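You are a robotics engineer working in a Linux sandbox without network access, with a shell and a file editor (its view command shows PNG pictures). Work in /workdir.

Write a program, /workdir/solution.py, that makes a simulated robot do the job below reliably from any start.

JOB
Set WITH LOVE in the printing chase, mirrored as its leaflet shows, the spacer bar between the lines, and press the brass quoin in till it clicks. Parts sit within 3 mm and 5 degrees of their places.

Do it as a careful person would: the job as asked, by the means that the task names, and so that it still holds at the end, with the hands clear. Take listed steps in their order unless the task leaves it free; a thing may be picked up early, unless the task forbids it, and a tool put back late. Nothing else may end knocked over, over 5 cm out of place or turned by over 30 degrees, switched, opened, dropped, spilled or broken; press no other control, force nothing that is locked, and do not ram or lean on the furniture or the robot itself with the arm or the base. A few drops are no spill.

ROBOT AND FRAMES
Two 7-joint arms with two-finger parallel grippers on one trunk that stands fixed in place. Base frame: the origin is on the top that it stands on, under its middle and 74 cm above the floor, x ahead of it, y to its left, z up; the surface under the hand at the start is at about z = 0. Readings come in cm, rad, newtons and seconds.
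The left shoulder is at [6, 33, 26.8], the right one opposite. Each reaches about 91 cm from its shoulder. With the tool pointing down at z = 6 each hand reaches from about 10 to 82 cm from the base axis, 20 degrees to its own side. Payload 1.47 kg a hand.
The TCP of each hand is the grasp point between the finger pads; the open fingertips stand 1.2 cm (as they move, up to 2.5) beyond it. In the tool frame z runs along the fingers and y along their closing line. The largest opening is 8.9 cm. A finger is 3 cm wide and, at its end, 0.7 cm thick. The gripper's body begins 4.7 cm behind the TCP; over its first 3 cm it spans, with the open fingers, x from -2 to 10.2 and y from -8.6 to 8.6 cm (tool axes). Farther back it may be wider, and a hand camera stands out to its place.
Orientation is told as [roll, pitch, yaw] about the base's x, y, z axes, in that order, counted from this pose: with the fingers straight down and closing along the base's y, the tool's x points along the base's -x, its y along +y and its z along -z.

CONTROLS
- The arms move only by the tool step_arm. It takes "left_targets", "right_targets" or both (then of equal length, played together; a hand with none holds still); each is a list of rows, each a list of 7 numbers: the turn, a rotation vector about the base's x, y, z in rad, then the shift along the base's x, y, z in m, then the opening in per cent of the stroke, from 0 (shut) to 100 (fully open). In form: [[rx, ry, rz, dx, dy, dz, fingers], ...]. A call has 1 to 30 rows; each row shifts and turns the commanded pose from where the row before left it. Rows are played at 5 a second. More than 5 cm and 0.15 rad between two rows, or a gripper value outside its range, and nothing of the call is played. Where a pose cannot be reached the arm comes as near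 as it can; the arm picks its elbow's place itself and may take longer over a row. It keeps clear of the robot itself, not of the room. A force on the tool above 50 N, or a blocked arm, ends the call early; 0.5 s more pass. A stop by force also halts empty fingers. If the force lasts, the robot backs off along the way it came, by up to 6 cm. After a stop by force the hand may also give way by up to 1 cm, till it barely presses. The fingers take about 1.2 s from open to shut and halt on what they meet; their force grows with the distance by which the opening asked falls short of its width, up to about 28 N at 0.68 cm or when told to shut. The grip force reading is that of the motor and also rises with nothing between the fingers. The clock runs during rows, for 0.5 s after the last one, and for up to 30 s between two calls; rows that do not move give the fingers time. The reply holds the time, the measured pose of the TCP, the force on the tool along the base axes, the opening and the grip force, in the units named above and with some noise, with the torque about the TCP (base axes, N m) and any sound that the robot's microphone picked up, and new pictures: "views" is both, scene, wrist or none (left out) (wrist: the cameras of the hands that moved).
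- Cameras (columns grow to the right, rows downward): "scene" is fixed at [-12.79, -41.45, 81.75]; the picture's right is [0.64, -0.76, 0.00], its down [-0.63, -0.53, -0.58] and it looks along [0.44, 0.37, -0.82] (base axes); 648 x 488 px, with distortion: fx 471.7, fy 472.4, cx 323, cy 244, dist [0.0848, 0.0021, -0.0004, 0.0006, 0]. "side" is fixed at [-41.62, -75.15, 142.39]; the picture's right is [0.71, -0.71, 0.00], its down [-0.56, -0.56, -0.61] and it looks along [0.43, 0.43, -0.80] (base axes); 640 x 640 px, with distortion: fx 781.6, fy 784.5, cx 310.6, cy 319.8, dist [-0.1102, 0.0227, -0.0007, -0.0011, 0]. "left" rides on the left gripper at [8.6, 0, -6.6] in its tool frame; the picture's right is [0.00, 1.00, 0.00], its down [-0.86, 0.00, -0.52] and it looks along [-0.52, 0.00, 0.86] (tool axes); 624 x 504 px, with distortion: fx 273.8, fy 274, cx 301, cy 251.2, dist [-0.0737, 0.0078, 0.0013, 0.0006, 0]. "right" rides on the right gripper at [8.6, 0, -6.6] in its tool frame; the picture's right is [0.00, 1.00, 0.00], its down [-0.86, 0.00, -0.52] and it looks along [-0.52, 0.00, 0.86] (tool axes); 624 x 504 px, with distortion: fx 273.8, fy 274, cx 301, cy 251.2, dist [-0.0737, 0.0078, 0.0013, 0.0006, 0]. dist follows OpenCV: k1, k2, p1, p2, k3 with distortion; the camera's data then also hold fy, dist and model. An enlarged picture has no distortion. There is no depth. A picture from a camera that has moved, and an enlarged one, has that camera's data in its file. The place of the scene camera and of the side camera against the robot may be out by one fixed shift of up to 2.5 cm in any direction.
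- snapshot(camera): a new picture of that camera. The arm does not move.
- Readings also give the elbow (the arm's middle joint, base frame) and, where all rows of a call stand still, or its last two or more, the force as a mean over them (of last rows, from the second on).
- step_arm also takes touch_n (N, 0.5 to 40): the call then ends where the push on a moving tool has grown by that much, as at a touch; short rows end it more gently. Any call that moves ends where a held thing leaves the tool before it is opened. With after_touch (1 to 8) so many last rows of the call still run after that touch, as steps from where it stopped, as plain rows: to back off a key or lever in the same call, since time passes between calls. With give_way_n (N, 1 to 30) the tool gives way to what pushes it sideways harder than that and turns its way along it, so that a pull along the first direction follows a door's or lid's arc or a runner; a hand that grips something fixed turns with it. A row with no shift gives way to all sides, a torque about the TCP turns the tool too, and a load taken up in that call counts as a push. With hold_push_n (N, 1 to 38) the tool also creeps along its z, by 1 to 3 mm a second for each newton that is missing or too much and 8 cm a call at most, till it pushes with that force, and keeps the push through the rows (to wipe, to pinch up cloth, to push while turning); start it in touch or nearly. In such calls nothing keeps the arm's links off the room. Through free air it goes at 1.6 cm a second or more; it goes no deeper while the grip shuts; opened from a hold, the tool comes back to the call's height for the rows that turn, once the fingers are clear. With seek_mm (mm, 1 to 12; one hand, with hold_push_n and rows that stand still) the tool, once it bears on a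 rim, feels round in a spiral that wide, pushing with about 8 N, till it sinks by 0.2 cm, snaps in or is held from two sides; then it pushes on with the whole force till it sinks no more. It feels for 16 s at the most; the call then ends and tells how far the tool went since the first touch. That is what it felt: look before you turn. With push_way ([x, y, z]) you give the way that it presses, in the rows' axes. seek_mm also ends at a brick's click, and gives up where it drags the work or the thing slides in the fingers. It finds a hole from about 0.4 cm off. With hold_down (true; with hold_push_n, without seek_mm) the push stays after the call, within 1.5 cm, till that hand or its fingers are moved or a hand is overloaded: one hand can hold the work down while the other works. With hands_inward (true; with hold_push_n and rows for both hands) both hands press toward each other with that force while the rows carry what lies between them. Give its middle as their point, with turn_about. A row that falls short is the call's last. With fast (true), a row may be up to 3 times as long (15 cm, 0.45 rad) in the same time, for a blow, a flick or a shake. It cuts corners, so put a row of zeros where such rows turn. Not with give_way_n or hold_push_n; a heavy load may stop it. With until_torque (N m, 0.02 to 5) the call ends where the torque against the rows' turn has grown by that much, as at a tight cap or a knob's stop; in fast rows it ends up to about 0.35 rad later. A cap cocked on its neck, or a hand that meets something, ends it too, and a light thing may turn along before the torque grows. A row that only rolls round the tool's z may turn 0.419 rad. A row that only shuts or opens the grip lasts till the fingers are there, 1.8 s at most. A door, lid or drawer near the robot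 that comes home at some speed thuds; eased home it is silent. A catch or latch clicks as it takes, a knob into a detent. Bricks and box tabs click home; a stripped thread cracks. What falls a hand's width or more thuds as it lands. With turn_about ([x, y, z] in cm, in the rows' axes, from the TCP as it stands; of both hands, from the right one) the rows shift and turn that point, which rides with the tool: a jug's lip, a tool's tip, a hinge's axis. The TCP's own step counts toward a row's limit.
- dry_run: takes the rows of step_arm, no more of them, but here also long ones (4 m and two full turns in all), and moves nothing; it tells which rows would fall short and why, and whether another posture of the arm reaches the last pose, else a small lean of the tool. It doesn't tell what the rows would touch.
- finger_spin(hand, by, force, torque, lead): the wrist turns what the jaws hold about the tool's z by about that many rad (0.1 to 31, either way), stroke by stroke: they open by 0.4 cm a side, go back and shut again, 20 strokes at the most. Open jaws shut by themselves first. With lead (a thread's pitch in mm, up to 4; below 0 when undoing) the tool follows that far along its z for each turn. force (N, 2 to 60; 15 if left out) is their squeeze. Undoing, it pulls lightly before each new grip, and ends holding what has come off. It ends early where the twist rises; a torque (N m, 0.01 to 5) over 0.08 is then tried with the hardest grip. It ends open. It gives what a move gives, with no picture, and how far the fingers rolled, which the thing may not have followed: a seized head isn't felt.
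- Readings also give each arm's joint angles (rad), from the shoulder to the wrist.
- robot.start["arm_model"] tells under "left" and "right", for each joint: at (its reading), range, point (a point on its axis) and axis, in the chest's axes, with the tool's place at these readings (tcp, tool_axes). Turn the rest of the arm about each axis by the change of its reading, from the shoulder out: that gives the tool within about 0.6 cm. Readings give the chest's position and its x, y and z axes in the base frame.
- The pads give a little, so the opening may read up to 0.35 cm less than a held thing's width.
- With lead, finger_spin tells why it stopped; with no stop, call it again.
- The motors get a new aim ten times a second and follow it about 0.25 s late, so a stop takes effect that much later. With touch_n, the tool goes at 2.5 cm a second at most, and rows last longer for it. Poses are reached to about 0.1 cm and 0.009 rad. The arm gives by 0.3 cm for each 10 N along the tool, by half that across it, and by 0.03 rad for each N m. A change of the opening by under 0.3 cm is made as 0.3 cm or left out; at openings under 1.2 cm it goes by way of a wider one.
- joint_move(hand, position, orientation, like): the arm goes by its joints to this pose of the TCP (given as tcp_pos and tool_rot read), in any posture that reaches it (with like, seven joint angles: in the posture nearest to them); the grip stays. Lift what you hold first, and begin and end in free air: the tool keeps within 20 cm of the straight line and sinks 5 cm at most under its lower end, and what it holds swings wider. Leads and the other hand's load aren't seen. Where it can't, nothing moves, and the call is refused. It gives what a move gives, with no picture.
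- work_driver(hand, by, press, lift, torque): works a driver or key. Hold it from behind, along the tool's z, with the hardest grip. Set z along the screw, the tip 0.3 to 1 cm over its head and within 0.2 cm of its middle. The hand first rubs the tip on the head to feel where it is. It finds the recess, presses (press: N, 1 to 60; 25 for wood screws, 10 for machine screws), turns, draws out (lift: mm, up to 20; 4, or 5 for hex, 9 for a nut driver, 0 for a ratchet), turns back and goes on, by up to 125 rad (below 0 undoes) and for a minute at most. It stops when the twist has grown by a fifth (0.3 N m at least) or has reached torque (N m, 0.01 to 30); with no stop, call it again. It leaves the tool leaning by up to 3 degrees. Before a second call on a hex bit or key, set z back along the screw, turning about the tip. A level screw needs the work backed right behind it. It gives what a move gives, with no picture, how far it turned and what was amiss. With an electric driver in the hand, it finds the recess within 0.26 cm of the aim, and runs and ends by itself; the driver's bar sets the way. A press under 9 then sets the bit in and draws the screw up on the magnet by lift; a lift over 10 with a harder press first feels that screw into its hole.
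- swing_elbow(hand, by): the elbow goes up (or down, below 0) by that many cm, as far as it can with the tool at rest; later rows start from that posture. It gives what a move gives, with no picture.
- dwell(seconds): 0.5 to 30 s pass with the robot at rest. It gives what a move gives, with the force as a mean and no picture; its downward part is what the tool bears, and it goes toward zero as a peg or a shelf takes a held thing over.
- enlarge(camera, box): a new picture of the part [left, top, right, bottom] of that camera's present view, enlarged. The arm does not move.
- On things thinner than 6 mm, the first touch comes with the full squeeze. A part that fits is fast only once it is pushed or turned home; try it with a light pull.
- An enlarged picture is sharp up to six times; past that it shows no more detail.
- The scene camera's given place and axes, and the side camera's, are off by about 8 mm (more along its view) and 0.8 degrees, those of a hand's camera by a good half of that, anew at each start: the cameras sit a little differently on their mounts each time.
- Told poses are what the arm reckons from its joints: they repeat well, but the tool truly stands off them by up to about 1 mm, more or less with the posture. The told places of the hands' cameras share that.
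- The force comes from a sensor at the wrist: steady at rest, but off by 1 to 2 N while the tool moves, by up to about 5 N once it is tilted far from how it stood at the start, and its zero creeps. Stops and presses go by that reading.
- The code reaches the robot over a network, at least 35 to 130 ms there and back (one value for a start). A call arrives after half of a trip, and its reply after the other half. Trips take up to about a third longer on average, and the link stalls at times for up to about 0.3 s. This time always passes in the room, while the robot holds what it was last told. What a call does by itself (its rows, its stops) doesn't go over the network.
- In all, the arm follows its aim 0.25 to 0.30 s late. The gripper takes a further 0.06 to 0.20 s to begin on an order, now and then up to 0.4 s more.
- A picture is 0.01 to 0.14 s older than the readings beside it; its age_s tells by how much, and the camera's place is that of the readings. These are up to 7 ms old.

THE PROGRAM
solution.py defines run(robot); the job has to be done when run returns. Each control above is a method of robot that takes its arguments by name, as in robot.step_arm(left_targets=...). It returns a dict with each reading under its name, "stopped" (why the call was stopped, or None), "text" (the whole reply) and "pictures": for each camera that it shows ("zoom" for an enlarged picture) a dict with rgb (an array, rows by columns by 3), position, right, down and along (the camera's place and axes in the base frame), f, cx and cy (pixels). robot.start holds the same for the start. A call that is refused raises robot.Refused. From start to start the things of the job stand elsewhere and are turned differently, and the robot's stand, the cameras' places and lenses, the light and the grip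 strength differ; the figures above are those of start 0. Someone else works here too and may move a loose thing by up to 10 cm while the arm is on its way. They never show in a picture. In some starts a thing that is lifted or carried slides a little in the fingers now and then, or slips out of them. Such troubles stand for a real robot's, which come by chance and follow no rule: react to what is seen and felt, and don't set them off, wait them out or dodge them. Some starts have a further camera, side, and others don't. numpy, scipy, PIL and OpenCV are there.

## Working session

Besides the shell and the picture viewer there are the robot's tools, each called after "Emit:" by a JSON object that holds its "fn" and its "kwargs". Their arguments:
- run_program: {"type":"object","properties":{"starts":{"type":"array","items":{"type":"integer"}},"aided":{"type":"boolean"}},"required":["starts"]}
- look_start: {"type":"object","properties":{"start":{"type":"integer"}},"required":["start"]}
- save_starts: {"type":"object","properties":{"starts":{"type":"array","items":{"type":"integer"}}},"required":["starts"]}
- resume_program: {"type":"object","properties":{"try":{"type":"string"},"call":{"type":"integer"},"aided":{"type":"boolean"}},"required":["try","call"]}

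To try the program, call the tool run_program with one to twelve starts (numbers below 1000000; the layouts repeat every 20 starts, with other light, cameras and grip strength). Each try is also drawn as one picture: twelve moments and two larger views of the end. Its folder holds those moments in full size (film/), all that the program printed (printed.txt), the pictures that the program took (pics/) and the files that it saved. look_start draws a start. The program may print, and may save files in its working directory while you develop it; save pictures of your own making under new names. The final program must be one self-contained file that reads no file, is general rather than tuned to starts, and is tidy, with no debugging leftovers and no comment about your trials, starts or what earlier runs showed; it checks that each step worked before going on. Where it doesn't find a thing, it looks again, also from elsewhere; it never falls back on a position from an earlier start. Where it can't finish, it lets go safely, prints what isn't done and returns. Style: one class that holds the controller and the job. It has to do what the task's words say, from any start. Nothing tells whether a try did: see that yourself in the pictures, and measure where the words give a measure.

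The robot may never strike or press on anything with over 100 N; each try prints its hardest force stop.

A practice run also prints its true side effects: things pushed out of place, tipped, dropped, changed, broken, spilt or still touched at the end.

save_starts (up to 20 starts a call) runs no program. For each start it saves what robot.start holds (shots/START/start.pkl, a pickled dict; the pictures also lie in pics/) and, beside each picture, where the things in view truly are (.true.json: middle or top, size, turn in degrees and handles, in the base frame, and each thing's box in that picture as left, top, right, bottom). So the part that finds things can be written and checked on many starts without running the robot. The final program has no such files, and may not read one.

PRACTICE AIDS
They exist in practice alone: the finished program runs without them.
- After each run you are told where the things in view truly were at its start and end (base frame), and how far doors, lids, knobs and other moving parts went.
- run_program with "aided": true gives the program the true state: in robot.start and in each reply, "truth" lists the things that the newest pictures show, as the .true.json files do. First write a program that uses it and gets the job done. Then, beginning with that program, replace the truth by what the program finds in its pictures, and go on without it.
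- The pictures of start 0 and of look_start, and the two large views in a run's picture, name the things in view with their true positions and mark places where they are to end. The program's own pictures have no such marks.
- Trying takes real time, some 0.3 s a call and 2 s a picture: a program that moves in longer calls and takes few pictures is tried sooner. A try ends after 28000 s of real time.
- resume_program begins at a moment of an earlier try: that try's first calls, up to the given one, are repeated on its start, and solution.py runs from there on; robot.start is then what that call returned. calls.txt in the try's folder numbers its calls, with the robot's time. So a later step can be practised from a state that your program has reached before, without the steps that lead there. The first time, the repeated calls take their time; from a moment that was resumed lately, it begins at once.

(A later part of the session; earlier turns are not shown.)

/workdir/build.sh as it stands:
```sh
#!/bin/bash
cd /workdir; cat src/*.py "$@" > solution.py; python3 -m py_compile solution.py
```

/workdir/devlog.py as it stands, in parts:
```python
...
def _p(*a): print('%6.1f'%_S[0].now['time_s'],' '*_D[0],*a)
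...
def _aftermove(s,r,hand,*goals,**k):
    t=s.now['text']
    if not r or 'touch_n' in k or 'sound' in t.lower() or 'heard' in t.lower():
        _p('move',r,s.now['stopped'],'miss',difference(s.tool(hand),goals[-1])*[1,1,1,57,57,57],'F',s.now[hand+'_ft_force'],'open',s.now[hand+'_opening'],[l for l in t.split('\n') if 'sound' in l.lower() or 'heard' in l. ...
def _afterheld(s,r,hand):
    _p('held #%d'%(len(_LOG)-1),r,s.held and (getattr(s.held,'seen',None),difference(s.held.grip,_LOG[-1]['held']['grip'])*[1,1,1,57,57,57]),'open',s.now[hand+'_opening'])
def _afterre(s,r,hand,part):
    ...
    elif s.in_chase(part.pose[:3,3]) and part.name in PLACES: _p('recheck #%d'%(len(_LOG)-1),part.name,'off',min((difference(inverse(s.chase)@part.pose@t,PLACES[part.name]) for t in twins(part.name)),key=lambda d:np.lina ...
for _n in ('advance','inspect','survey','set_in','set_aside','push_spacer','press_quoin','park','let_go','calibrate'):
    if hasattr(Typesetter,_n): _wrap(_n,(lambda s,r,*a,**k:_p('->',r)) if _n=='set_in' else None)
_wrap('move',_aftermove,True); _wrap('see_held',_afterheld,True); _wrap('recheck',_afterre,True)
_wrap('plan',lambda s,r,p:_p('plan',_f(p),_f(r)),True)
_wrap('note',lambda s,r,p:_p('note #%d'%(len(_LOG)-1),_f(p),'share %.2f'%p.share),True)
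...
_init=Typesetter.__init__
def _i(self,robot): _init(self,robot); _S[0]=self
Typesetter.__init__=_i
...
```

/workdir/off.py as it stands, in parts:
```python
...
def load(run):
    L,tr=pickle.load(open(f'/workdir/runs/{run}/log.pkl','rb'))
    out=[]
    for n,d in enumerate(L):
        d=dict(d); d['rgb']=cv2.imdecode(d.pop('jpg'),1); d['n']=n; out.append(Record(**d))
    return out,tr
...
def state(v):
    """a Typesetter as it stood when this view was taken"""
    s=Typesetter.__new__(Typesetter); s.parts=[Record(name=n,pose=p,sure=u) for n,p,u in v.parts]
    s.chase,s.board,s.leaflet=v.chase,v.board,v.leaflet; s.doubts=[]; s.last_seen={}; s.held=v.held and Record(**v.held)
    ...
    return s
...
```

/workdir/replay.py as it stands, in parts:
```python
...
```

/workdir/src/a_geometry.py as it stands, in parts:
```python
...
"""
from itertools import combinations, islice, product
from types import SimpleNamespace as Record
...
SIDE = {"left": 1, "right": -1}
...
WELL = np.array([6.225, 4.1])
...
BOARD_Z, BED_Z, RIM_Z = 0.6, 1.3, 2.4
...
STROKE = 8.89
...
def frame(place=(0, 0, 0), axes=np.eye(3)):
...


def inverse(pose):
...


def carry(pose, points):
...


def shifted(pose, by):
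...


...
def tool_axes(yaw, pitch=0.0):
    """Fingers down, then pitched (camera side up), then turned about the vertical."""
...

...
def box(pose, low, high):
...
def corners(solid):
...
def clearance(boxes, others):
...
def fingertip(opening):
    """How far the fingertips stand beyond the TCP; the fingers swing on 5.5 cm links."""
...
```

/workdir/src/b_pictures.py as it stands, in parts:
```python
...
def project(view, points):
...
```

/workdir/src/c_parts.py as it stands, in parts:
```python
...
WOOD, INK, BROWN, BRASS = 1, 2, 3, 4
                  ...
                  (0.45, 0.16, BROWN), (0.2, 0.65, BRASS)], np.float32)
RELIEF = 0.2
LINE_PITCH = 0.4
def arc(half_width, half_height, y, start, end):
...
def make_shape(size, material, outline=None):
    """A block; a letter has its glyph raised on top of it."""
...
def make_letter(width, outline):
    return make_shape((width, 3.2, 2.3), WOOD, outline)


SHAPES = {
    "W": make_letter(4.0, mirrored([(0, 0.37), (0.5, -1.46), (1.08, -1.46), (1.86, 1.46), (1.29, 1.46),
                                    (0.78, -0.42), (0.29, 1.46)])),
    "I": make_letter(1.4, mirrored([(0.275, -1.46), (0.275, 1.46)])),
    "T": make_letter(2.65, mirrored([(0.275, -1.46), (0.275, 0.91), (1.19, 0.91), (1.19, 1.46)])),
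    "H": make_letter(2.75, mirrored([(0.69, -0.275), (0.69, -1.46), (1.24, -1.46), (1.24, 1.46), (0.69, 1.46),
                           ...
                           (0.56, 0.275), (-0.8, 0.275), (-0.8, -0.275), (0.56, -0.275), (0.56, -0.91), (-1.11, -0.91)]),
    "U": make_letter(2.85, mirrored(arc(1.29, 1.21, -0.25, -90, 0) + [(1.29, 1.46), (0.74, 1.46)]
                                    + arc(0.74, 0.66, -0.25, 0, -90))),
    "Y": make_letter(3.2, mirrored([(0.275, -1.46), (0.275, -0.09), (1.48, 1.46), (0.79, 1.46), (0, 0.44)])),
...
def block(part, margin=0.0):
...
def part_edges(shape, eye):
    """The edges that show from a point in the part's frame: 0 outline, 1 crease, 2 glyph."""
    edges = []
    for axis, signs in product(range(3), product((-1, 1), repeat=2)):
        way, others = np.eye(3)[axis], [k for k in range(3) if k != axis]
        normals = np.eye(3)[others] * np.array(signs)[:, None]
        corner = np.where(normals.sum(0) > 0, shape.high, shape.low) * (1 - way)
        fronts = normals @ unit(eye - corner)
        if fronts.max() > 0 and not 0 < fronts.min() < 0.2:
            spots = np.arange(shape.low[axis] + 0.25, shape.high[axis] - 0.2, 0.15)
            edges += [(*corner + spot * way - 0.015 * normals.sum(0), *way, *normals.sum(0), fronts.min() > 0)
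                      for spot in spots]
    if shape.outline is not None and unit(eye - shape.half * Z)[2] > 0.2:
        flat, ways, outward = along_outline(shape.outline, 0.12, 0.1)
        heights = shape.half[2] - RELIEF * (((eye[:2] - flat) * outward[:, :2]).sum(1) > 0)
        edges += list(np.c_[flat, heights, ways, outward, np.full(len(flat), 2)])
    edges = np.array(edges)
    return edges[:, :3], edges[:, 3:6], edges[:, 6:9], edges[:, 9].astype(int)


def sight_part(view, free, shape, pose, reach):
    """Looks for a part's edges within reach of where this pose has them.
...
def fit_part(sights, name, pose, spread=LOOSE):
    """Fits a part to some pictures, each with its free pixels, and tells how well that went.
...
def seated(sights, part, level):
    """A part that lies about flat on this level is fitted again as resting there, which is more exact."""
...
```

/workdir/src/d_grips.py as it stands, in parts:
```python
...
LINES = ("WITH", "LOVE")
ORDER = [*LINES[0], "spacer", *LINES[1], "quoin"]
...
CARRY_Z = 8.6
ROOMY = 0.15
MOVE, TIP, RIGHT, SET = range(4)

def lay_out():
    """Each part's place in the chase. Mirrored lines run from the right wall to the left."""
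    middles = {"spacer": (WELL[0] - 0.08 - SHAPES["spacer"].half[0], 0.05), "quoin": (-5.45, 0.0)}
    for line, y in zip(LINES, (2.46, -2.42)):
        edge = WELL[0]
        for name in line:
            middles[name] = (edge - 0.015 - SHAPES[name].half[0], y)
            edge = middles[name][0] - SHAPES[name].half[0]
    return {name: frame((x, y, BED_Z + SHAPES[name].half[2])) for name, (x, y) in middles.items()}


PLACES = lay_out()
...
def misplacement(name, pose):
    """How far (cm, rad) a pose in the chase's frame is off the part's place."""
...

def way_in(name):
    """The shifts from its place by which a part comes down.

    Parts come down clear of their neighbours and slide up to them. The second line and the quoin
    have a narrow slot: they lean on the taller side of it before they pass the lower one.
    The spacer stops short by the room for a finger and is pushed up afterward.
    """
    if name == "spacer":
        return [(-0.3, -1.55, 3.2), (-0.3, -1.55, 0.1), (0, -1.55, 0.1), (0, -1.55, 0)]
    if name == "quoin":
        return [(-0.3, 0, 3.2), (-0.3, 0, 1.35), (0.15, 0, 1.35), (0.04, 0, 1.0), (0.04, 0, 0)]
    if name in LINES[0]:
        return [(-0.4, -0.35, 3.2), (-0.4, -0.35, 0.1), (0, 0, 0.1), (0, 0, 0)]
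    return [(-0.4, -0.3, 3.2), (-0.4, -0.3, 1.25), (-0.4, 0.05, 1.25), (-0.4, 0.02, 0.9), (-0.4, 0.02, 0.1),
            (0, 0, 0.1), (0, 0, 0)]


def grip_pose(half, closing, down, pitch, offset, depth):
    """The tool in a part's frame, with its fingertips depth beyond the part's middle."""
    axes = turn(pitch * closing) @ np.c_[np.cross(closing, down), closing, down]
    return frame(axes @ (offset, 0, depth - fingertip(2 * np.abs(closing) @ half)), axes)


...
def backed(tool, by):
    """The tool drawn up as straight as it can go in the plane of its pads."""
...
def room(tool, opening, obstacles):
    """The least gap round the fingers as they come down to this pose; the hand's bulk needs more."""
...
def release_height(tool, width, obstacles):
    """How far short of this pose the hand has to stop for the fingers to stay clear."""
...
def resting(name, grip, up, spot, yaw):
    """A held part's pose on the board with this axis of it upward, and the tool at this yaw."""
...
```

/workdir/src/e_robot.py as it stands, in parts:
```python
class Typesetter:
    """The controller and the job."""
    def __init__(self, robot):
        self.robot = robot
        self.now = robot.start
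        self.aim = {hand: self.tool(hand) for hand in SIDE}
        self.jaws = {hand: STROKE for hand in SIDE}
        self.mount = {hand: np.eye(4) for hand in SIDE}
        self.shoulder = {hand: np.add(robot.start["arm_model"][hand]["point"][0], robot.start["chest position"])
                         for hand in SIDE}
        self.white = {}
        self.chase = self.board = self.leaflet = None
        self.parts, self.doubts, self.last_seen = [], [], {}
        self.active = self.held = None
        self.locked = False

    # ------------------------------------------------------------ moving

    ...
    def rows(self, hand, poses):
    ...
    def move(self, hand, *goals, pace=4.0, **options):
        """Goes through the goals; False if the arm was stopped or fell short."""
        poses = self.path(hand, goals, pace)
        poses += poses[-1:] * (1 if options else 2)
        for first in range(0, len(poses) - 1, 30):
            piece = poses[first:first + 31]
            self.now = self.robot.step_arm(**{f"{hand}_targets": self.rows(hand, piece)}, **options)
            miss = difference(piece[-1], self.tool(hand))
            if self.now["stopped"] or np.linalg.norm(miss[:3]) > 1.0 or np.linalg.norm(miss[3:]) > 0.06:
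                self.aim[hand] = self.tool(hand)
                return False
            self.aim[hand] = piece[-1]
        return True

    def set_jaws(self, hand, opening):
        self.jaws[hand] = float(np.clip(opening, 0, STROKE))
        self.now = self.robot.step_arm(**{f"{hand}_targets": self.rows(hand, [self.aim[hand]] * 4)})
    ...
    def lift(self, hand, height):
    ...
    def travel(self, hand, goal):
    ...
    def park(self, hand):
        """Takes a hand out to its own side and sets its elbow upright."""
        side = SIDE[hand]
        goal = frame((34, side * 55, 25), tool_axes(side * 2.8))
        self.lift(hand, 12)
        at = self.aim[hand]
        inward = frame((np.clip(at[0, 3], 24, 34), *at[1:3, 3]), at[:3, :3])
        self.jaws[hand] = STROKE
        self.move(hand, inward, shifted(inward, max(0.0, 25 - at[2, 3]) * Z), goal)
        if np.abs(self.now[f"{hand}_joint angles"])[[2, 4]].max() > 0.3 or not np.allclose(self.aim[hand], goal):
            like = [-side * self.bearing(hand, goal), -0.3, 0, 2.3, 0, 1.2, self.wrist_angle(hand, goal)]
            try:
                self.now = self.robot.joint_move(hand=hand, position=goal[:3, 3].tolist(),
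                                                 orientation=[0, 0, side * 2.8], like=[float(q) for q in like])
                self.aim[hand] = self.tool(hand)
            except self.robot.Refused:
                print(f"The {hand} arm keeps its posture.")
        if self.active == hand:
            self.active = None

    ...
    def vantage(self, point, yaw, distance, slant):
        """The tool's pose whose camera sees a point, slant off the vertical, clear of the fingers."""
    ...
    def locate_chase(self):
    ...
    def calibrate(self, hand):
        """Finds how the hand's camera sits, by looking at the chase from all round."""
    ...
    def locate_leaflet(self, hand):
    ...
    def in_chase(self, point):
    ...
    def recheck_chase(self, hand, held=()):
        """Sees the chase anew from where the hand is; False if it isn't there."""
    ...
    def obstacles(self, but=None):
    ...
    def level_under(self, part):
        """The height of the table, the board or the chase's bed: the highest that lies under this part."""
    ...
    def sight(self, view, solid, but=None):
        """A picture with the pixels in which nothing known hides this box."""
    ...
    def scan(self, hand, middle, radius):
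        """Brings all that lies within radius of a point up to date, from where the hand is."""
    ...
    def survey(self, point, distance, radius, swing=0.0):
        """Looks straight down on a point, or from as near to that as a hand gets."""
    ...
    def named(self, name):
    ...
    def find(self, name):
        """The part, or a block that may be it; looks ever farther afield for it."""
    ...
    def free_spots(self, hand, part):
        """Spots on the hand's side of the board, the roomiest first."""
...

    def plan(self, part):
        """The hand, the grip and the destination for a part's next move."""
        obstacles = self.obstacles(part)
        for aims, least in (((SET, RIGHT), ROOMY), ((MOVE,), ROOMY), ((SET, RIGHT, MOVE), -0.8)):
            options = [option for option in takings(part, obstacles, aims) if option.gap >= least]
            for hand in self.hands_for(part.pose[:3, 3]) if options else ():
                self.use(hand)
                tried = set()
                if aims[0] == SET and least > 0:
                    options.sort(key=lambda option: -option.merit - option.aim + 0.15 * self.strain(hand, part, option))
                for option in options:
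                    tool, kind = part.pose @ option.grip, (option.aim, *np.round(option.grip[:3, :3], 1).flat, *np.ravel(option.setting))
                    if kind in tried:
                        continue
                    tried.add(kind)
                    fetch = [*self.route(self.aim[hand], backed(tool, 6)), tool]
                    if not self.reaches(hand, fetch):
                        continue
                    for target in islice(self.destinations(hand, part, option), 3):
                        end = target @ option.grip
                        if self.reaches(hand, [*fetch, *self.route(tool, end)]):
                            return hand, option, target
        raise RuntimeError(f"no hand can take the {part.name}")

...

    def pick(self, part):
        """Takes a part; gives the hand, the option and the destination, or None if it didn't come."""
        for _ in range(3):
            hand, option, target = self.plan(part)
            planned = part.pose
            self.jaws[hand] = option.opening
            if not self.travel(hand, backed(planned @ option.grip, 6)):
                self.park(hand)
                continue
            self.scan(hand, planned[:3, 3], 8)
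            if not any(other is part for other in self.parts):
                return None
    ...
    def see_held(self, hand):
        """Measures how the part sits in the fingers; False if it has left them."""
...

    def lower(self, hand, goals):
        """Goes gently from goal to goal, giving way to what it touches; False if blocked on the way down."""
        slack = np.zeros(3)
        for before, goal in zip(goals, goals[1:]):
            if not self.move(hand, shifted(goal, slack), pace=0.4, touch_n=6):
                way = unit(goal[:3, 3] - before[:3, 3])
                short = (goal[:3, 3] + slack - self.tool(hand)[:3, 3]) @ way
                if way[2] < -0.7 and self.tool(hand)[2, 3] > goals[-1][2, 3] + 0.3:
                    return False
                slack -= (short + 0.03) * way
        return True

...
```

View /workdir/v/s.png

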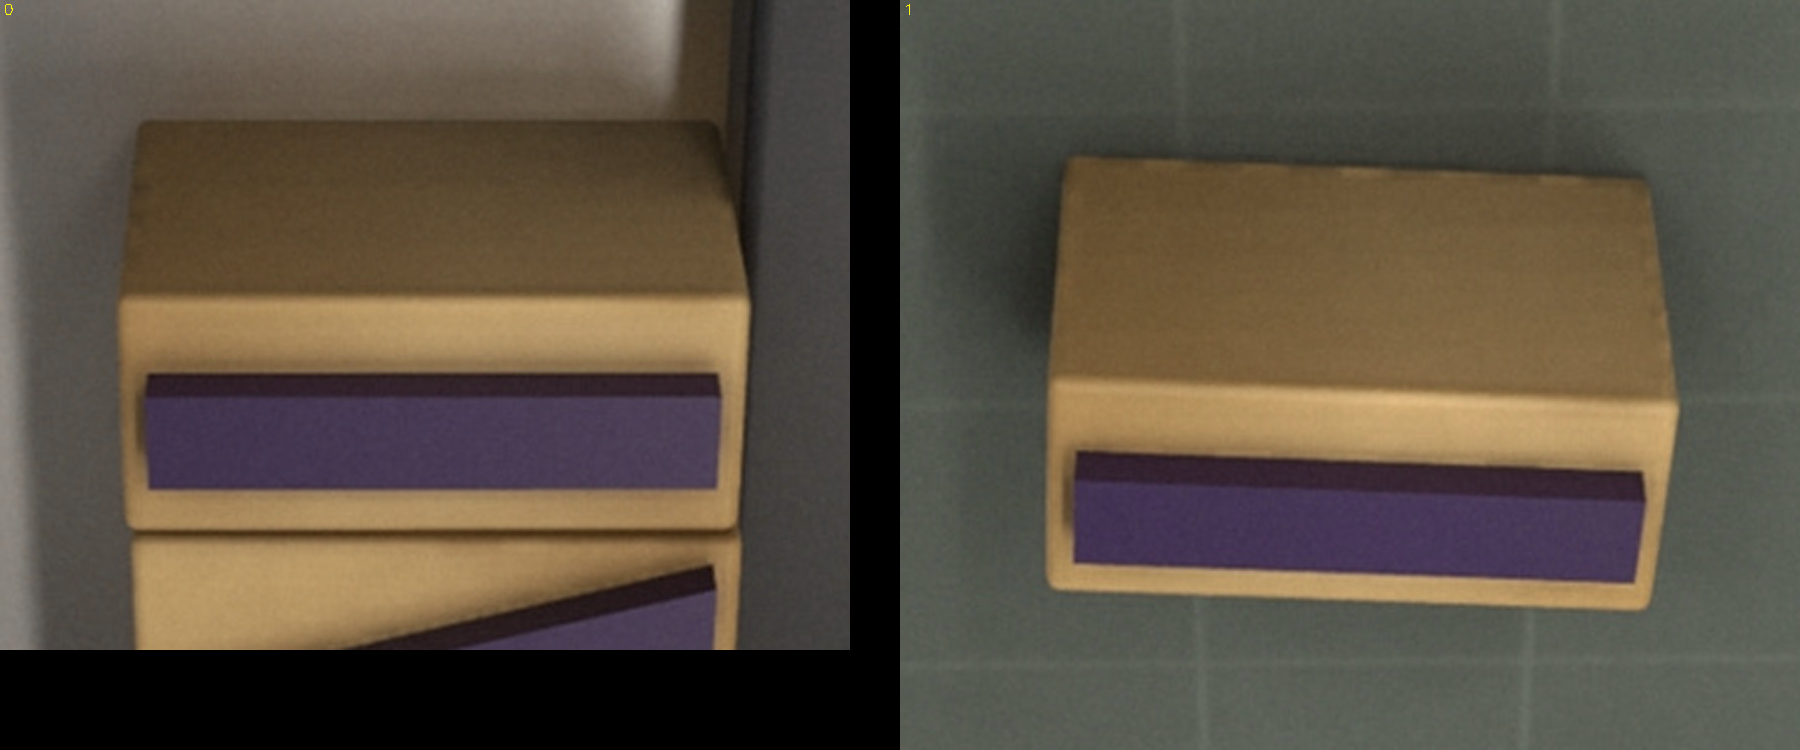

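```bash
cd /workdir && sed -i 's/^RELIEF = 0.2$/RELIEF = 0.25/' src/c_parts.py && cat > t7.py <<'EOF'
import sys
exec(open('off.py').read())
G={}; Zs={}
for run in sys.argv[1:]:
  L,_=load(run)
  for v in L:
    if v.by[0]!='recheck': continue
    s=state(v); me=min(s.parts,key=lambda p:np.linalg.norm(p.pose[:3,3]-v.point)); name=me.name
    d=np.linalg.norm(v.pose[:3,3]-me.pose[:3,3])
    if d>25 or not me.sure: continue
    sights=[s.sight(v,block(me),me)]
    f0=fit_part(sights,name,me.pose); f=seated(sights,f0,s.level_under(f0)); pose=f.pose
    if f is f0 or not f.found: continue
    Zs.setdefault(name,[]).append(f0.pose[2,3]-f.pose[2,3])
    sg=sight_part(*sights[0],SHAPES[name],pose,.1)[0]
    miss=((sg[2]-project(v,carry(pose,sg[1])))*sg[3]).sum(1)*d/v.f
    P=sg[1]; sh=SHAPES[name]; h=sh.half; eye=np.sign(carry(inverse(pose),v.pose[:3,3])[0])
    g={}
    for p,m in zip(P,miss):
        edge=[int(p[k]>sh.high[k]-.03 and (k<2 or p[2]<sh.high[2]+.01))-int(p[k]<sh.low[k]+.03) for k in range(3)]
        edge[0]*=int(eye); edge[1]=abs(edge[1]); edge=tuple(edge)
        if edge[:2]==(0,0): edge=('gtop' if p[2]>1.1 else 'gbase')+('Y' if abs(p[1])>1.45 else '')
        g.setdefault(edge,[]).append(m)
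    for k,x in g.items():
        if len(x)>3: G.setdefault(name,{}).setdefault(k,[]).append(np.median(x))
for name in G:
    print(name,'dz %.2f±%.2f'%(np.median(Zs[name]),np.std(Zs[name])),len(Zs[name]),' '.join('%s:%.3f'%(str(k).replace(' ',''),np.median(x)) for k,x in sorted(G[name].items(),key=str)))
EOF
python3 t7.py 008_start142;  python3 replay.py 008_start142 | sed -n 12,32p
```

```text
W dz 0.28±0.04 17 gbase:0.003 gtop:0.000 gtopY:0.019 (-1,0,1):0.011 (0,1,1):0.035 (1,0,-1):0.044 (1,0,1):0.031 (1,1,0):0.028
Y dz 0.14±0.00 1 gbase:-0.009 gbaseY:-0.003 gtop:0.012 (-1,0,1):-0.003 (-1,1,0):0.005 (0,1,-1):0.031 (0,1,1):0.022 (1,0,-1):0.028 (1,0,1):0.003 (1,1,0):0.009
I dz 0.30±0.04 16 gbase:-0.006 gtop:0.010 gtopY:0.030 (-1,0,1):0.008 (0,1,1):0.029 (1,0,-1):0.020 (1,0,1):0.018 (1,1,0):0.014
spacer dz -0.01±0.00 1 (0,1,-1):0.004 (0,1,1):-0.001 (1,0,-1):-0.001 (1,0,1):0.008 (1,1,0):-0.011
45 W [25.972 26.968  1.75 ] ok sc18.8 m264 sh1.00 | ok sc19.2 m210 sh1.00
46 Y [19.901 32.14   1.75 ] ok sc14.5 m207 sh1.00 | ok sc14.7 m189 sh1.00
48 held W [-0.144  0.061  2.497] [-0.144  0.061 -0.058 -0.063  0.183 -0.27 ] ok sc9.7 m221 sh1.00 | ok sc9.9 m217 sh1.00
49 held W [-0.133 -0.003  2.526] [-0.133 -0.003 -0.029 -0.019  0.122 -0.182] ok sc17.0 m222 sh1.00 | ok sc16.9 m221 sh1.00
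52 W [-0.139  0.017  0.029  0.081 -0.36  -0.067] ok sc16.9 m241 sh0.94 | ok sc17.6 m222 sh0.94
54 W [-0.141  0.016  0.029  0.081 -0.36  -0.043] ok sc17.0 m233 sh0.92 | ok sc17.6 m207 sh0.94
56 held W [-0.036 -0.029  2.527] [-0.036 -0.029 -0.028  0.114 -0.141 -0.006] ok sc16.8 m214 sh1.00 | ok sc16.8 m214 sh1.00
57 held W [-0.023 -0.012  2.505] [ 0.036  0.018 -0.032  0.048  0.663 -0.044] ok sc16.8 m217 sh1.00 | ok sc16.8 m217 sh1.00
60 W [-0.093  0.003  0.031  0.093 -0.375 -0.036] ok sc16.8 m237 sh0.92 | ok sc17.3 m219 sh0.92
62 I [36.417 -9.567  1.75 ] ok sc8.1 m145 sh1.00 | ok sc8.3 m145 sh1.00
64 held I [ 1.093 -0.004  2.636] [ 0.043 -0.004  0.082  0.238  0.982  0.219] ok sc8.4 m133 sh1.00 | ok sc8.4 m134 sh1.00
65 held I [ 1.127 -0.012  2.643] [ 0.064 -0.009 -0.053  0.057  0.838  0.098] ok sc8.2 m104 sh1.00 | ok sc7.3 m91 sh1.00
68 W [ 0.087  0.024 -0.002  0.166  0.117  0.225] ok sc14.4 m201 sh0.73 | ok sc14.9 m168 sh0.73
69 I [-0.032 -0.134  0.004  0.166  0.117  0.159] ok sc7.6 m110 sh1.00 | ok sc8.5 m103 sh1.00
71 W [ 0.1    0.055 -0.002  0.166  0.117  0.205] ok sc12.9 m197 sh0.67 | ok sc13.5 m164 sh0.68
72 I [-0.029 -0.11   0.004  0.167  0.117  0.246] ok sc8.0 m103 sh1.00 | ok sc8.2 m93 sh1.00
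74 held I [ 1.301 -0.02   2.837] [ 0.251 -0.02   0.282 -0.158  1.383 -0.066] ok sc7.0 m106 sh1.00 | ok sc7.1 m111 sh1.00
75 held I [ 1.255 -0.038  2.826] [ 0.179 -0.005  0.038 -0.111  2.486 -0.036] ok sc7.9 m104 sh1.00 | ok sc8.1 m99 sh1.00
78 W [ 0.095  0.012 -0.001  0.186  0.118  0.223] ok sc14.4 m202 sh0.72 | ok sc14.9 m167 sh0.73
79 I [ 0.013 -0.023  0.005  0.185  0.118  0.086] ok sc7.8 m121 sh1.00 | ok sc8.5 m104 sh1.00
81 W [ 0.117  0.02  -0.001  0.186  0.118  0.235] ok sc12.8 m198 sh0.68 | ok sc13.6 m168 sh0.69
```

```bash
cd /workdir && python3 - <<'EOF'
p='src/c_parts.py'; s=open(p).read()
s=s.replace("return make_shape((width, 3.2, 2.3), WOOD, outline)","return make_shape((width, 3.24, 2.3), WOOD, outline)")
s=s.replace("1.46","1.48").replace("0.91","0.93").replace("corner + spot * way - 0.015 * normals.sum(0)","corner + spot * way")
s=s.replace("arc(1.29, 1.21,","arc(1.29, 1.23,").replace("arc(0.74, 0.66,","arc(0.74, 0.68,")
open(p,'w').write(s)

p='src/d_grips.py'; s=open(p).read()
s=s.replace('''"spacer": (WELL[0] - 0.08 - SHAPES["spacer"].half[0], 0.05)''','''"spacer": (WELL[0] - 0.08 - SHAPES["spacer"].half[0], 0.03)''').replace("(2.46, -2.42)","(2.46, -2.42)")
old=s[s.index('def way_in'):s.index('def grip_pose')]
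new='''def way_in(name, in_slot):
    """The shift from its place at which a part starts down, and each leg's axis and end.

    Parts come down clear of their neighbours and slide up to them. To get into a narrow slot, a part
    feels for the top of the wall on one side of it and then for the taller parts on the other side.
    The spacer stops short by the room for a finger and is pushed up afterward.
    """
    if name == "spacer":
        return (-0.3, -1.55, HOVER), [(Z, 0.15), (X, 0.0), (Z, -0.1)]
    if name == "quoin":
        return (-0.4, 0.0, HOVER), [(Z, 0.9), (X, 0.25), (Z, -0.1)]
    toward = Y if name in LINES[0] else -Y
    if in_slot:
        return (-0.4 * X + 0.35 * toward + HOVER * Z), [(Z, 0.9), (-toward, 0.2), (Z, 0.15), (X, 0.15), (Z, -0.1)]
    return (-0.4, -0.35, HOVER), [(Z, 0.15), (Y, 0.1), (X, 0.15), (Z, -0.1)]


'''
s=s.replace(old,new).replace("ROOMY = 0.15\n","HOVER = 3.2\nROOMY = 0.15\n")
open(p,'w').write(s)

p='src/e_robot.py'; s=open(p).read()
s=s.replace('''            self.aim[hand] = piece[-1]
        return True
''','''            self.aim[hand] = piece[-1]
        if not options:
            self.aim[hand] = self.tool(hand)
        return True
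''')
s=s.replace("or not np.allclose(self.aim[hand], goal):","or not np.allclose(self.aim[hand], goal, atol=0.5):")
s=s.replace("        self.locked = False\n","        self.locked = False\n        self.fumbles = Counter()\n")
old=s[s.index('    def lower(self'):]
new='''    def feel(self, hand, way, length, force=6):
        """Goes gently along a way and eases off what it touches there; gives how far short it stopped."""
        goal = shifted(self.aim[hand], length * way)
        if length < 0.02 or self.move(hand, goal, pace=0.3, touch_n=force):
            return 0.0
        short = (goal[:3, 3] - self.tool(hand)[:3, 3]) @ way
        self.move(hand, shifted(self.aim[hand], -(0.08 if way[2] < -0.7 else 0.02) * way))
        return short

    def lower(self, hand, end, legs, height):
        """Follows a way in to the tool's end pose, stopping height above it; False if it is blocked."""
        for axis, stop in legs:
            way = self.chase[:3, :3] @ axis
            at = (self.aim[hand][:3, 3] - end[:3, 3]) @ way
            if axis is not Z:
                self.feel(hand, way, stop - at)
            elif self.feel(hand, -way, at - max(stop, height)) > 0.5:
                return False
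        return True

    def let_go(self, hand):
        """Opens just enough to free the part, rises, and looks at how it lies."""
        held, self.held = self.held, None
        part = Record(name=held.name, sure=held.sure, pose=self.tool(hand) @ inverse(held.grip))
        self.set_jaws(hand, held.width + 0.55)
        self.move(hand, backed(self.aim[hand], 2.5), pace=1.0)
        self.jaws[hand] = STROKE
        self.move(hand, backed(self.aim[hand], 5))
        self.parts.append(part)
        if self.in_chase(part.pose[:3, 3]):
            self.recheck_chase(hand)
        self.scan(hand, part.pose[:3, 3], 4)

    def set_in(self, hand, twin):
        """Brings the held part to its place in the chase; False if it is still in the hand."""
        held = self.held
        start, legs = way_in(held.name, self.is_set("spacer", 1.0))

        def tool_at(shift):
            return self.chase @ shifted(PLACES[held.name], shift) @ inverse(twin) @ held.grip

        for _ in range(3):
            arrived = self.travel(hand, tool_at(start))
            if not self.see_held(hand):
                return True
            if not arrived:
                continue
            if not held.seen or not self.recheck_chase(hand, [(self.tool(hand) @ inverse(held.grip), SHAPES[held.name].half + 0.1)]):
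                break
            height = release_height(tool_at(start * (Y if held.name == "spacer" else 0 * Y)), held.width, self.obstacles())
            if height > (0.45 if self.fumbles[held.name] < 2 else 1.1):
                break
            if self.move(hand, tool_at(start)) and self.lower(hand, tool_at(0), legs, height):
                if self.now[f"{hand}_opening"] > held.width - 0.7:
                    self.let_go(hand)
                    return True
            self.lift(hand, tool_at(start)[2, 3])
        self.fumbles[held.name] += 1
        return False

    def set_aside(self, hand, target=None):
        """Puts the held part down on the board, at the target or at any free spot."""
        held = self.held
        if target is None:
            up = max((sign * axis for axis in np.eye(3) for sign in (1, -1)), key=lambda up: -up @ held.grip[:3, 2])
            poses = [resting(held.name, held.grip, up, spot, SIDE[hand] * yaw)
                     for spot, yaw in product(self.free_spots(hand, None), (1.57, 3.14, 0.8))]
            target = max(poses, key=lambda pose: min(1.5, room(pose @ held.grip, held.width + 1, self.obstacles()[2:]),
                                                     clearance([(pose, SHAPES[held.name].half)], self.obstacles()[2:])))
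        arrived = self.travel(hand, shifted(target @ held.grip, 4 * Z))
        if self.see_held(hand):
            end = target @ held.grip
            if arrived:
                self.move(hand, shifted(end, 3 * Z))
            self.feel(hand, -Z, self.aim[hand][2, 3] - end[2, 3] + 0.2)
            self.let_go(hand)

    # ------------------------------------------------------------ the job

    def is_set(self, name, leeway=0.25):
        part = self.named(name)
        if part is None:
            return False
        pose = inverse(self.chase) @ part.pose
        if name == "quoin" and not self.locked:
            pose = shifted(pose, -np.clip(pose[2, 3] - PLACES[name][2, 3], 0, 0.8) * Z)
        away, askew = misplacement(name, pose)
        return away < leeway and askew < 0.06

    def review(self, hand):
        """Looks at the chase and all that is in it."""
        self.jaws[hand] = STROKE
        yaw = np.arctan2(self.chase[1, 0], self.chase[0, 0]) + np.pi * (hand == "left")
        if self.travel(hand, self.vantage(self.chase[:3, 3], yaw, 24, 0.1)):
            self.recheck_chase(hand)
            self.scan(hand, self.chase[:3, 3], 9)

    def push_spacer(self, hand):
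        """Slides the spacer up to the first line with the shut fingers."""
        pose = inverse(self.chase) @ self.named("spacer").pose
        near = (corners((pose, SHAPES["spacer"].half))[:, 1].min() - WELL[1]) / 2
        tool = self.chase @ frame((PLACES["spacer"][0, 3], near, 2.0 + fingertip(0)), tool_axes(np.pi * (hand == "left")))
        self.jaws[hand] = 0.0
        if self.travel(hand, shifted(tool, 3 * Z)) and self.feel(hand, -Z, self.aim[hand][2, 3] - tool[2, 3]) < 0.2:
            self.feel(hand, self.chase[:3, 1], PLACES["spacer"][1, 3] - SHAPES["spacer"].half[1] - 0.5 - near)
            self.move(hand, shifted(self.aim[hand], -0.3 * self.chase[:3, 1]))
        self.lift(hand, CARRY_Z)
        self.review(hand)

    def press_quoin(self):
        """Presses on the quoin's top with the shut fingers, harder each time, till it clicks."""
        top = self.named("quoin").pose[2, 3] + SHAPES["quoin"].half[2]
        hand = "left"
        tool = self.chase @ frame((PLACES["quoin"][0, 3] - 1.0, 0, 0), tool_axes(np.pi))
        tool[2, 3] = top + fingertip(0)
        self.jaws[hand] = 0.0
        if self.travel(hand, shifted(tool, 1.5 * Z)):
            self.move(hand, shifted(tool, -0.5 * Z), pace=0.3, touch_n=4)
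            for force in (15, 25, 35):
                if self.heard_click():
                    break
                self.now = self.robot.step_arm(**{f"{hand}_targets": self.rows(hand, [self.aim[hand]] * 11)}, hold_push_n=force)
                self.aim[hand] = self.tool(hand)
            self.locked = self.heard_click()
        self.lift(hand, CARRY_Z)
        self.review(hand)

    def heard_click(self):
        return "click" in self.now["text"]

    def in_the_way(self, name):
        """The part in the chase that has to leave first, before this one can be set; None if there is none."""
        line = next((line for line in LINES if name in line), LINES[0] if name == "spacer" else "")
        later = [*line[line.find(name) + 1:] * (name != "spacer"), "quoin"]
        well = box(self.chase, (*-WELL, BED_Z), (*WELL, 7))
        inside = [part for part in self.parts if clearance([block(part)], [well]) < -0.1 and part is not self.named(name)]
        strays = [part for part in inside if not (part.sure and part.name in ORDER and self.is_set(part.name, 1.0))]
        followers = [part for other in later[::-1] for part in inside if part.name == other]
        return next(iter(sorted(strays, key=lambda part: -part.pose[2, 3]) + followers), None)

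    def advance(self, name):
        """Makes one move toward getting a part into its place."""
        blocker = self.in_the_way(name)
        part = blocker or self.find(name)
        taken = part and self.pick(part, may_set=not blocker)
        if taken:
            hand, option, target = taken
            if option.aim != SET:
                self.set_aside(hand, target)
            elif not self.set_in(hand, option.setting):
                self.set_aside(hand)
            elif name == "spacer" and self.named(name) and self.in_chase(self.named(name).pose[:3, 3]):
                self.push_spacer(hand)

    def prepare(self):
        self.park("right")
        self.park("left")
        self.locate_chase()
        self.calibrate("left")
        self.locate_leaflet("left")
        for aside in (-4, -30):
            self.survey(carry(self.board, (aside, -2, 0)), 35, 24)
        self.calibrate("right")
        for aside in (10, 30):
            self.survey(carry(self.board, (aside, -2, 0)), 35, 24)

    def undone(self):
        return [name for name in ORDER if not self.is_set(name)]

    def work(self):
        self.prepare()
        attempts = Counter()
        while self.undone() or not self.locked:
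            name = next(iter(self.undone()), "the press")
            attempts[name] += 1
            if attempts[name] > 6:
                raise RuntimeError(f"too many attempts at {name}")
            if name in ORDER:
                self.advance(name)
            else:
                self.press_quoin()

    def run(self):
        try:
            self.work()
        except (RuntimeError, self.robot.Refused) as trouble:
            print(f"Stopped: {trouble}.")
            if self.held:
                self.set_aside(self.active)
        if self.active:
            self.park(self.active)
        if self.chase is None or self.undone() or not self.locked:
            print("Not set:", ", ".join(self.undone()) or "nothing", "- the quoin is", "locked." if self.locked else "not locked.")
        else:
            print("WITH LOVE is set and the quoin is locked.")


def run(robot):
    Typesetter(robot).run()
'''
s=s.replace(old,new)
s=s.replace('''    def plan(self, part):''','''    def plan(self, part, may_set):''').replace('''        for aims, least in (((SET, RIGHT), ROOMY), ((MOVE,), ROOMY), ((SET, RIGHT, MOVE), -0.8)):
''','''        onward = (SET, RIGHT) if may_set else ()
        for aims, least in ((onward, ROOMY), ((MOVE,), ROOMY), ((*onward, MOVE), -0.8)):
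''').replace("if aims[0] == SET and least > 0:","if aims == onward:").replace("def pick(self, part):","def pick(self, part, may_set):").replace("self.plan(part)","self.plan(part, may_set)")
open(p,'w').write(s)
p='src/a_geometry.py'; s=open(p).read()
s=s.replace("from itertools","from collections import Counter\nfrom itertools"); open(p,'w').write(s)
p='devlog.py'; s=open(p).read()
s=s.replace("lambda s,r,p:_p('plan'","lambda s,r,p,m:_p('plan'")
s=s.replace("'push_spacer',","'push_spacer','review',")
s=s.replace("""    if not r or 'touch_n' in k or 'sound' in t.lower() or 'heard' in t.lower():
        _p('move',r,s.now['stopped'],""","""    if not r or 'touch_n' in k:
        _p('move',r,(s.now['stopped'] or '')[:28+40*('touch_n' not in k)],'at',carry(inverse(s.chase),s.tool(hand)[:3,3]) if s.chase is not None else '',""")
s=s.replace("""s.now[hand+'_opening'],[l for l in t.split('\\n') if 'sound' in l.lower() or 'heard' in l.lower()] or '')""","""s.now[hand+'_opening'])""")
s=s.replace("def _i(self,robot): _init(self,robot); _S[0]=self","""class _Spy:
    def __init__(s,r): s._r=r
    def __getattr__(s,n):
        f=getattr(s._r,n)
        if n!='step_arm': return f
        def g(**k):
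            r=f(**k)
            if 'hold_push_n' in k: _p('PUSH',k['hold_push_n'],r['text'].replace('\\n',' | ')[:900])
            else:
                for l in r['text'].split('\\n'):
                    if any(w in l.lower() for w in('sound','heard','click','thud','microphone')): _p('SOUND',l[:200])
            return r
        return g
def _i(self,robot): _init(self,_Spy(robot)); _S[0]=self""")
open(p,'w').write(s)
EOF
python3 t7.py 008_start142; ./build.sh devlog.py
```

```text
W dz -0.01±0.03 17 gbase:-0.000 gtop:0.000 gtopY:-0.004 (-1,0,1):-0.005 (0,1,1):-0.002 (1,0,-1):0.023 (1,0,1):0.021 (1,1,0):-0.011
Y dz -0.06±0.00 1 gbase:-0.006 gbaseY:-0.013 gtop:0.010 (-1,0,1):-0.028 (-1,1,0):-0.023 (0,1,-1):0.002 (0,1,1):-0.017 (1,0,-1):0.007 (1,0,1):0.002 (1,1,0):-0.028
I dz 0.05±0.10 16 gbase:-0.004 gtop:0.008 gtopY:-0.007 (-1,0,1):-0.014 (0,1,1):-0.007 (1,0,-1):0.006 (1,0,1):0.017 (1,1,0):-0.005
spacer dz -0.29±0.00 1 (0,1,-1):-0.009 (0,1,1):-0.012 (1,0,-1):-0.003 (1,0,1):0.018 (1,1,0):-0.027
```

Emit:
{"fn": "run_program", "kwargs": {"starts": [142,4,7], "aided": true}}

```text
start 142: the program ran to its end; ended at 574 s after 492 calls; force stops 0; side effects: none; picture: runs/009_start142/film.png
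truly, at the start (base frame, cm): wooden w letter middle [26.0, 27.0, 1.8], turned -51.0 degrees; wooden i letter middle [36.5, -9.6, 1.8], turned 102.0 degrees; wooden t letter middle [20.0, -12.5, 1.8], turned -86.0 degrees; wooden h letter middle [29.1, 35.8, 1.8], turned 45.0 degrees; wooden l letter middle [17.8, -28.4, 1.8], turned -22.0 degrees; wooden o letter middle [15.8, 17.6, 1.8], turned 140.0 degrees; wooden v letter middle [26.9, -26.2, 1.8], turned 100.0 degrees; wooden e letter middle [39.8, 13.9, 1.6], turned -105.0 degrees; brown spacer bar middle [35.0, -19.0, 1.3], turned -90.0 degrees; brass spring quoin middle [35.0, 25.0, 1.6], turned 0.0 degrees; greeting leaflet middle [53.9, -3.5, 13.3], turned -92.0 degrees; type project board middle [27.0, 3.0, 0.3], turned -90.0 degrees; wooden u letter middle [20.0, -19.3, 1.8], turned -88.0 degrees; iron printing chase middle [25.0, 3.0, 1.5], turned -90.0 degrees
truly, at the end (base frame, cm): wooden w letter middle [27.5, -1.2, 2.5], turned -90.0 degrees; wooden i letter middle [27.4, 1.5, 2.5], turned 91.0 degrees; wooden t letter middle [27.5, 3.8, 2.5], turned -90.0 degrees; wooden h letter middle [20.0, 25.7, 1.8], turned -89.0 degrees; wooden l letter middle [17.8, -28.4, 1.8], turned -22.0 degrees; wooden o letter middle [15.8, 17.6, 1.8], turned 140.0 degrees; wooden v letter middle [26.9, -26.2, 1.8], turned 100.0 degrees; wooden e letter middle [39.9, 13.9, 1.6], turned -104.0 degrees; brown spacer bar middle [35.0, -19.0, 1.3], turned -90.0 degrees; brass spring quoin middle [35.0, 25.0, 1.6], turned 0.0 degrees; tea towel middle [34.5, -68.6, 1.6], its own corners [[32.0, -61.3, 0.1], [21.7, -70.9, 0.1], [46.2, -73.9, 0.4], [39.3, -57.0, 0.2]], 28% lying open; sealed card blank case middle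 [54.0, 76.0, 4.7], turned -93.0 degrees; wooden y letter middle [20.0, 32.1, 1.8], turned -89.0 degrees; wooden u letter middle [20.0, -19.3, 1.8], turned -88.0 degrees

start 4: the program ran to its end; ended at 895 s after 754 calls; force stops 0; side effects: none; picture: runs/009_start4/film.png
truly, at the start (base frame, cm): wooden w letter middle [33.8, 28.2, 1.8], turned -57.0 degrees; wooden i letter middle [47.9, 3.8, 1.2], turned 136.0 degrees; wooden t letter middle [45.2, -21.6, 1.5], turned 137.0 degrees; wooden h letter middle [38.7, 40.9, 1.2], turned 63.0 degrees; wooden l letter middle [13.8, -24.5, 1.2], turned 107.0 degrees; wooden o letter middle [18.8, 21.8, 1.5], turned -171.0 degrees; wooden v letter middle [22.8, -9.9, 1.8], turned 1.0 degrees; wooden e letter middle [45.8, 11.2, 1.5], turned -59.0 degrees; brown spacer bar middle [40.0, -19.0, 1.3], turned -90.0 degrees; brass spring quoin middle [41.7, 24.0, 1.3], turned -167.0 degrees; greeting leaflet middle [61.5, -0.1, 13.3], turned -90.0 degrees; type project board middle [32.0, 3.0, 0.3], turned -90.0 degrees; iron printing chase middle [30.0, 3.0, 1.5], turned -90.0 degrees; wooden u letter middle [25.0, -19.3, 1.8], turned -88.0 degrees; wooden y letter middle [25.0, 32.1, 1.8], turned -89.0 degrees
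truly, at the end (base frame, cm): wooden w letter middle [32.5, -1.2, 2.5], turned -90.0 degrees; wooden i letter middle [32.4, 1.5, 2.5], turned 90.0 degrees; wooden t letter middle [32.5, 3.5, 2.5], turned -90.0 degrees; wooden h letter middle [32.5, 6.3, 2.5], turned -90.0 degrees; wooden l letter middle [13.8, -24.5, 1.2], turned 107.0 degrees; wooden o letter middle [18.8, 21.8, 1.5], turned -173.0 degrees; wooden v letter middle [22.8, -9.9, 1.8], turned 1.0 degrees; wooden e letter middle [45.8, 11.1, 1.5], turned -59.0 degrees; brown spacer bar middle [37.0, -16.9, 1.3], turned -90.0 degrees; brass spring quoin middle [41.7, 24.0, 1.3], turned -167.0 degrees; tea towel middle [39.5, -68.6, 1.6], its own corners [[37.0, -61.3, 0.1], [26.7, -70.9, 0.1], [51.2, -73.9, 0.4], [44.3, -57.0, 0.2]], 28% lying open; wooden y letter middle [25.0, 32.1, 1.8], turned -89.0 degrees; wooden u letter middle [25.0, -19.3, 1.8], turned -88.0 degrees

start 7: the program ran to its end; ended at 515 s after 371 calls; force stops 0; side effects: none; picture: runs/009_start7/film.png
truly, at the start (base frame, cm): wooden w letter middle [33.6, 34.5, 1.8], turned 115.0 degrees; wooden i letter middle [45.8, -15.0, 1.2], turned -64.0 degrees; wooden t letter middle [28.5, -34.0, 1.2], turned -53.0 degrees; wooden h letter middle [23.4, 23.9, 1.8], turned -163.0 degrees; wooden l letter middle [11.9, -21.2, 1.2], turned 150.0 degrees; wooden o letter middle [16.7, 7.7, 1.2], turned -117.0 degrees; wooden v letter middle [33.2, -25.0, 1.8], turned 4.0 degrees; wooden e letter middle [46.3, 16.6, 1.3], turned -3.0 degrees; brown spacer bar middle [40.0, -19.0, 1.3], turned -90.0 degrees; brass spring quoin middle [40.0, 25.0, 1.6], turned 0.0 degrees; greeting leaflet middle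 [59.2, 0.6, 13.3], turned -89.0 degrees; iron printing chase middle [30.0, 3.0, 1.5], turned -90.0 degrees; type project board middle [32.0, 3.0, 0.3], turned -90.0 degrees; wooden u letter middle [25.0, -19.3, 1.8], turned -88.0 degrees; tea towel middle [39.5, -68.6, 1.6], its own corners [[37.0, -61.3, 0.1], [26.7, -70.9, 0.1], [51.2, -73.9, 0.4], [44.3, -57.1, 0.2]], 28% lying open; wooden y letter middle [25.0, 32.1, 1.8], turned -89.0 degrees
truly, at the end (base frame, cm): wooden w letter middle [32.4, -1.2, 2.5], turned -89.0 degrees; wooden i letter middle [24.9, 16.7, 1.8], turned -90.0 degrees; wooden t letter middle [33.0, 26.8, 1.8], turned 90.0 degrees; wooden h letter middle [23.4, 23.9, 1.8], turned -163.0 degrees; wooden l letter middle [11.9, -21.2, 1.2], turned 150.0 degrees; wooden o letter middle [16.7, 7.7, 1.2], turned -117.0 degrees; wooden v letter middle [33.2, -25.0, 1.8], turned 4.0 degrees; wooden e letter middle [33.0, 18.9, 1.9], turned -72.0 degrees; brown spacer bar middle [40.0, -19.0, 1.3], turned -90.0 degrees; brass spring quoin middle [40.0, 25.0, 1.6], turned 0.0 degrees; tea towel middle [39.5, -68.6, 1.6], its own corners [[37.0, -61.3, 0.1], [26.7, -70.9, 0.1], [51.2, -73.9, 0.4], [44.3, -57.1, 0.2]], 28% lying open; wooden y letter middle [25.0, 32.1, 1.8], turned -89.0 degrees; sealed card blank case middle [59.0, 76.0, 4.7], turned -93.0 degrees; wooden u letter middle [25.0, -19.3, 1.8], turned -88.0 degrees
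```

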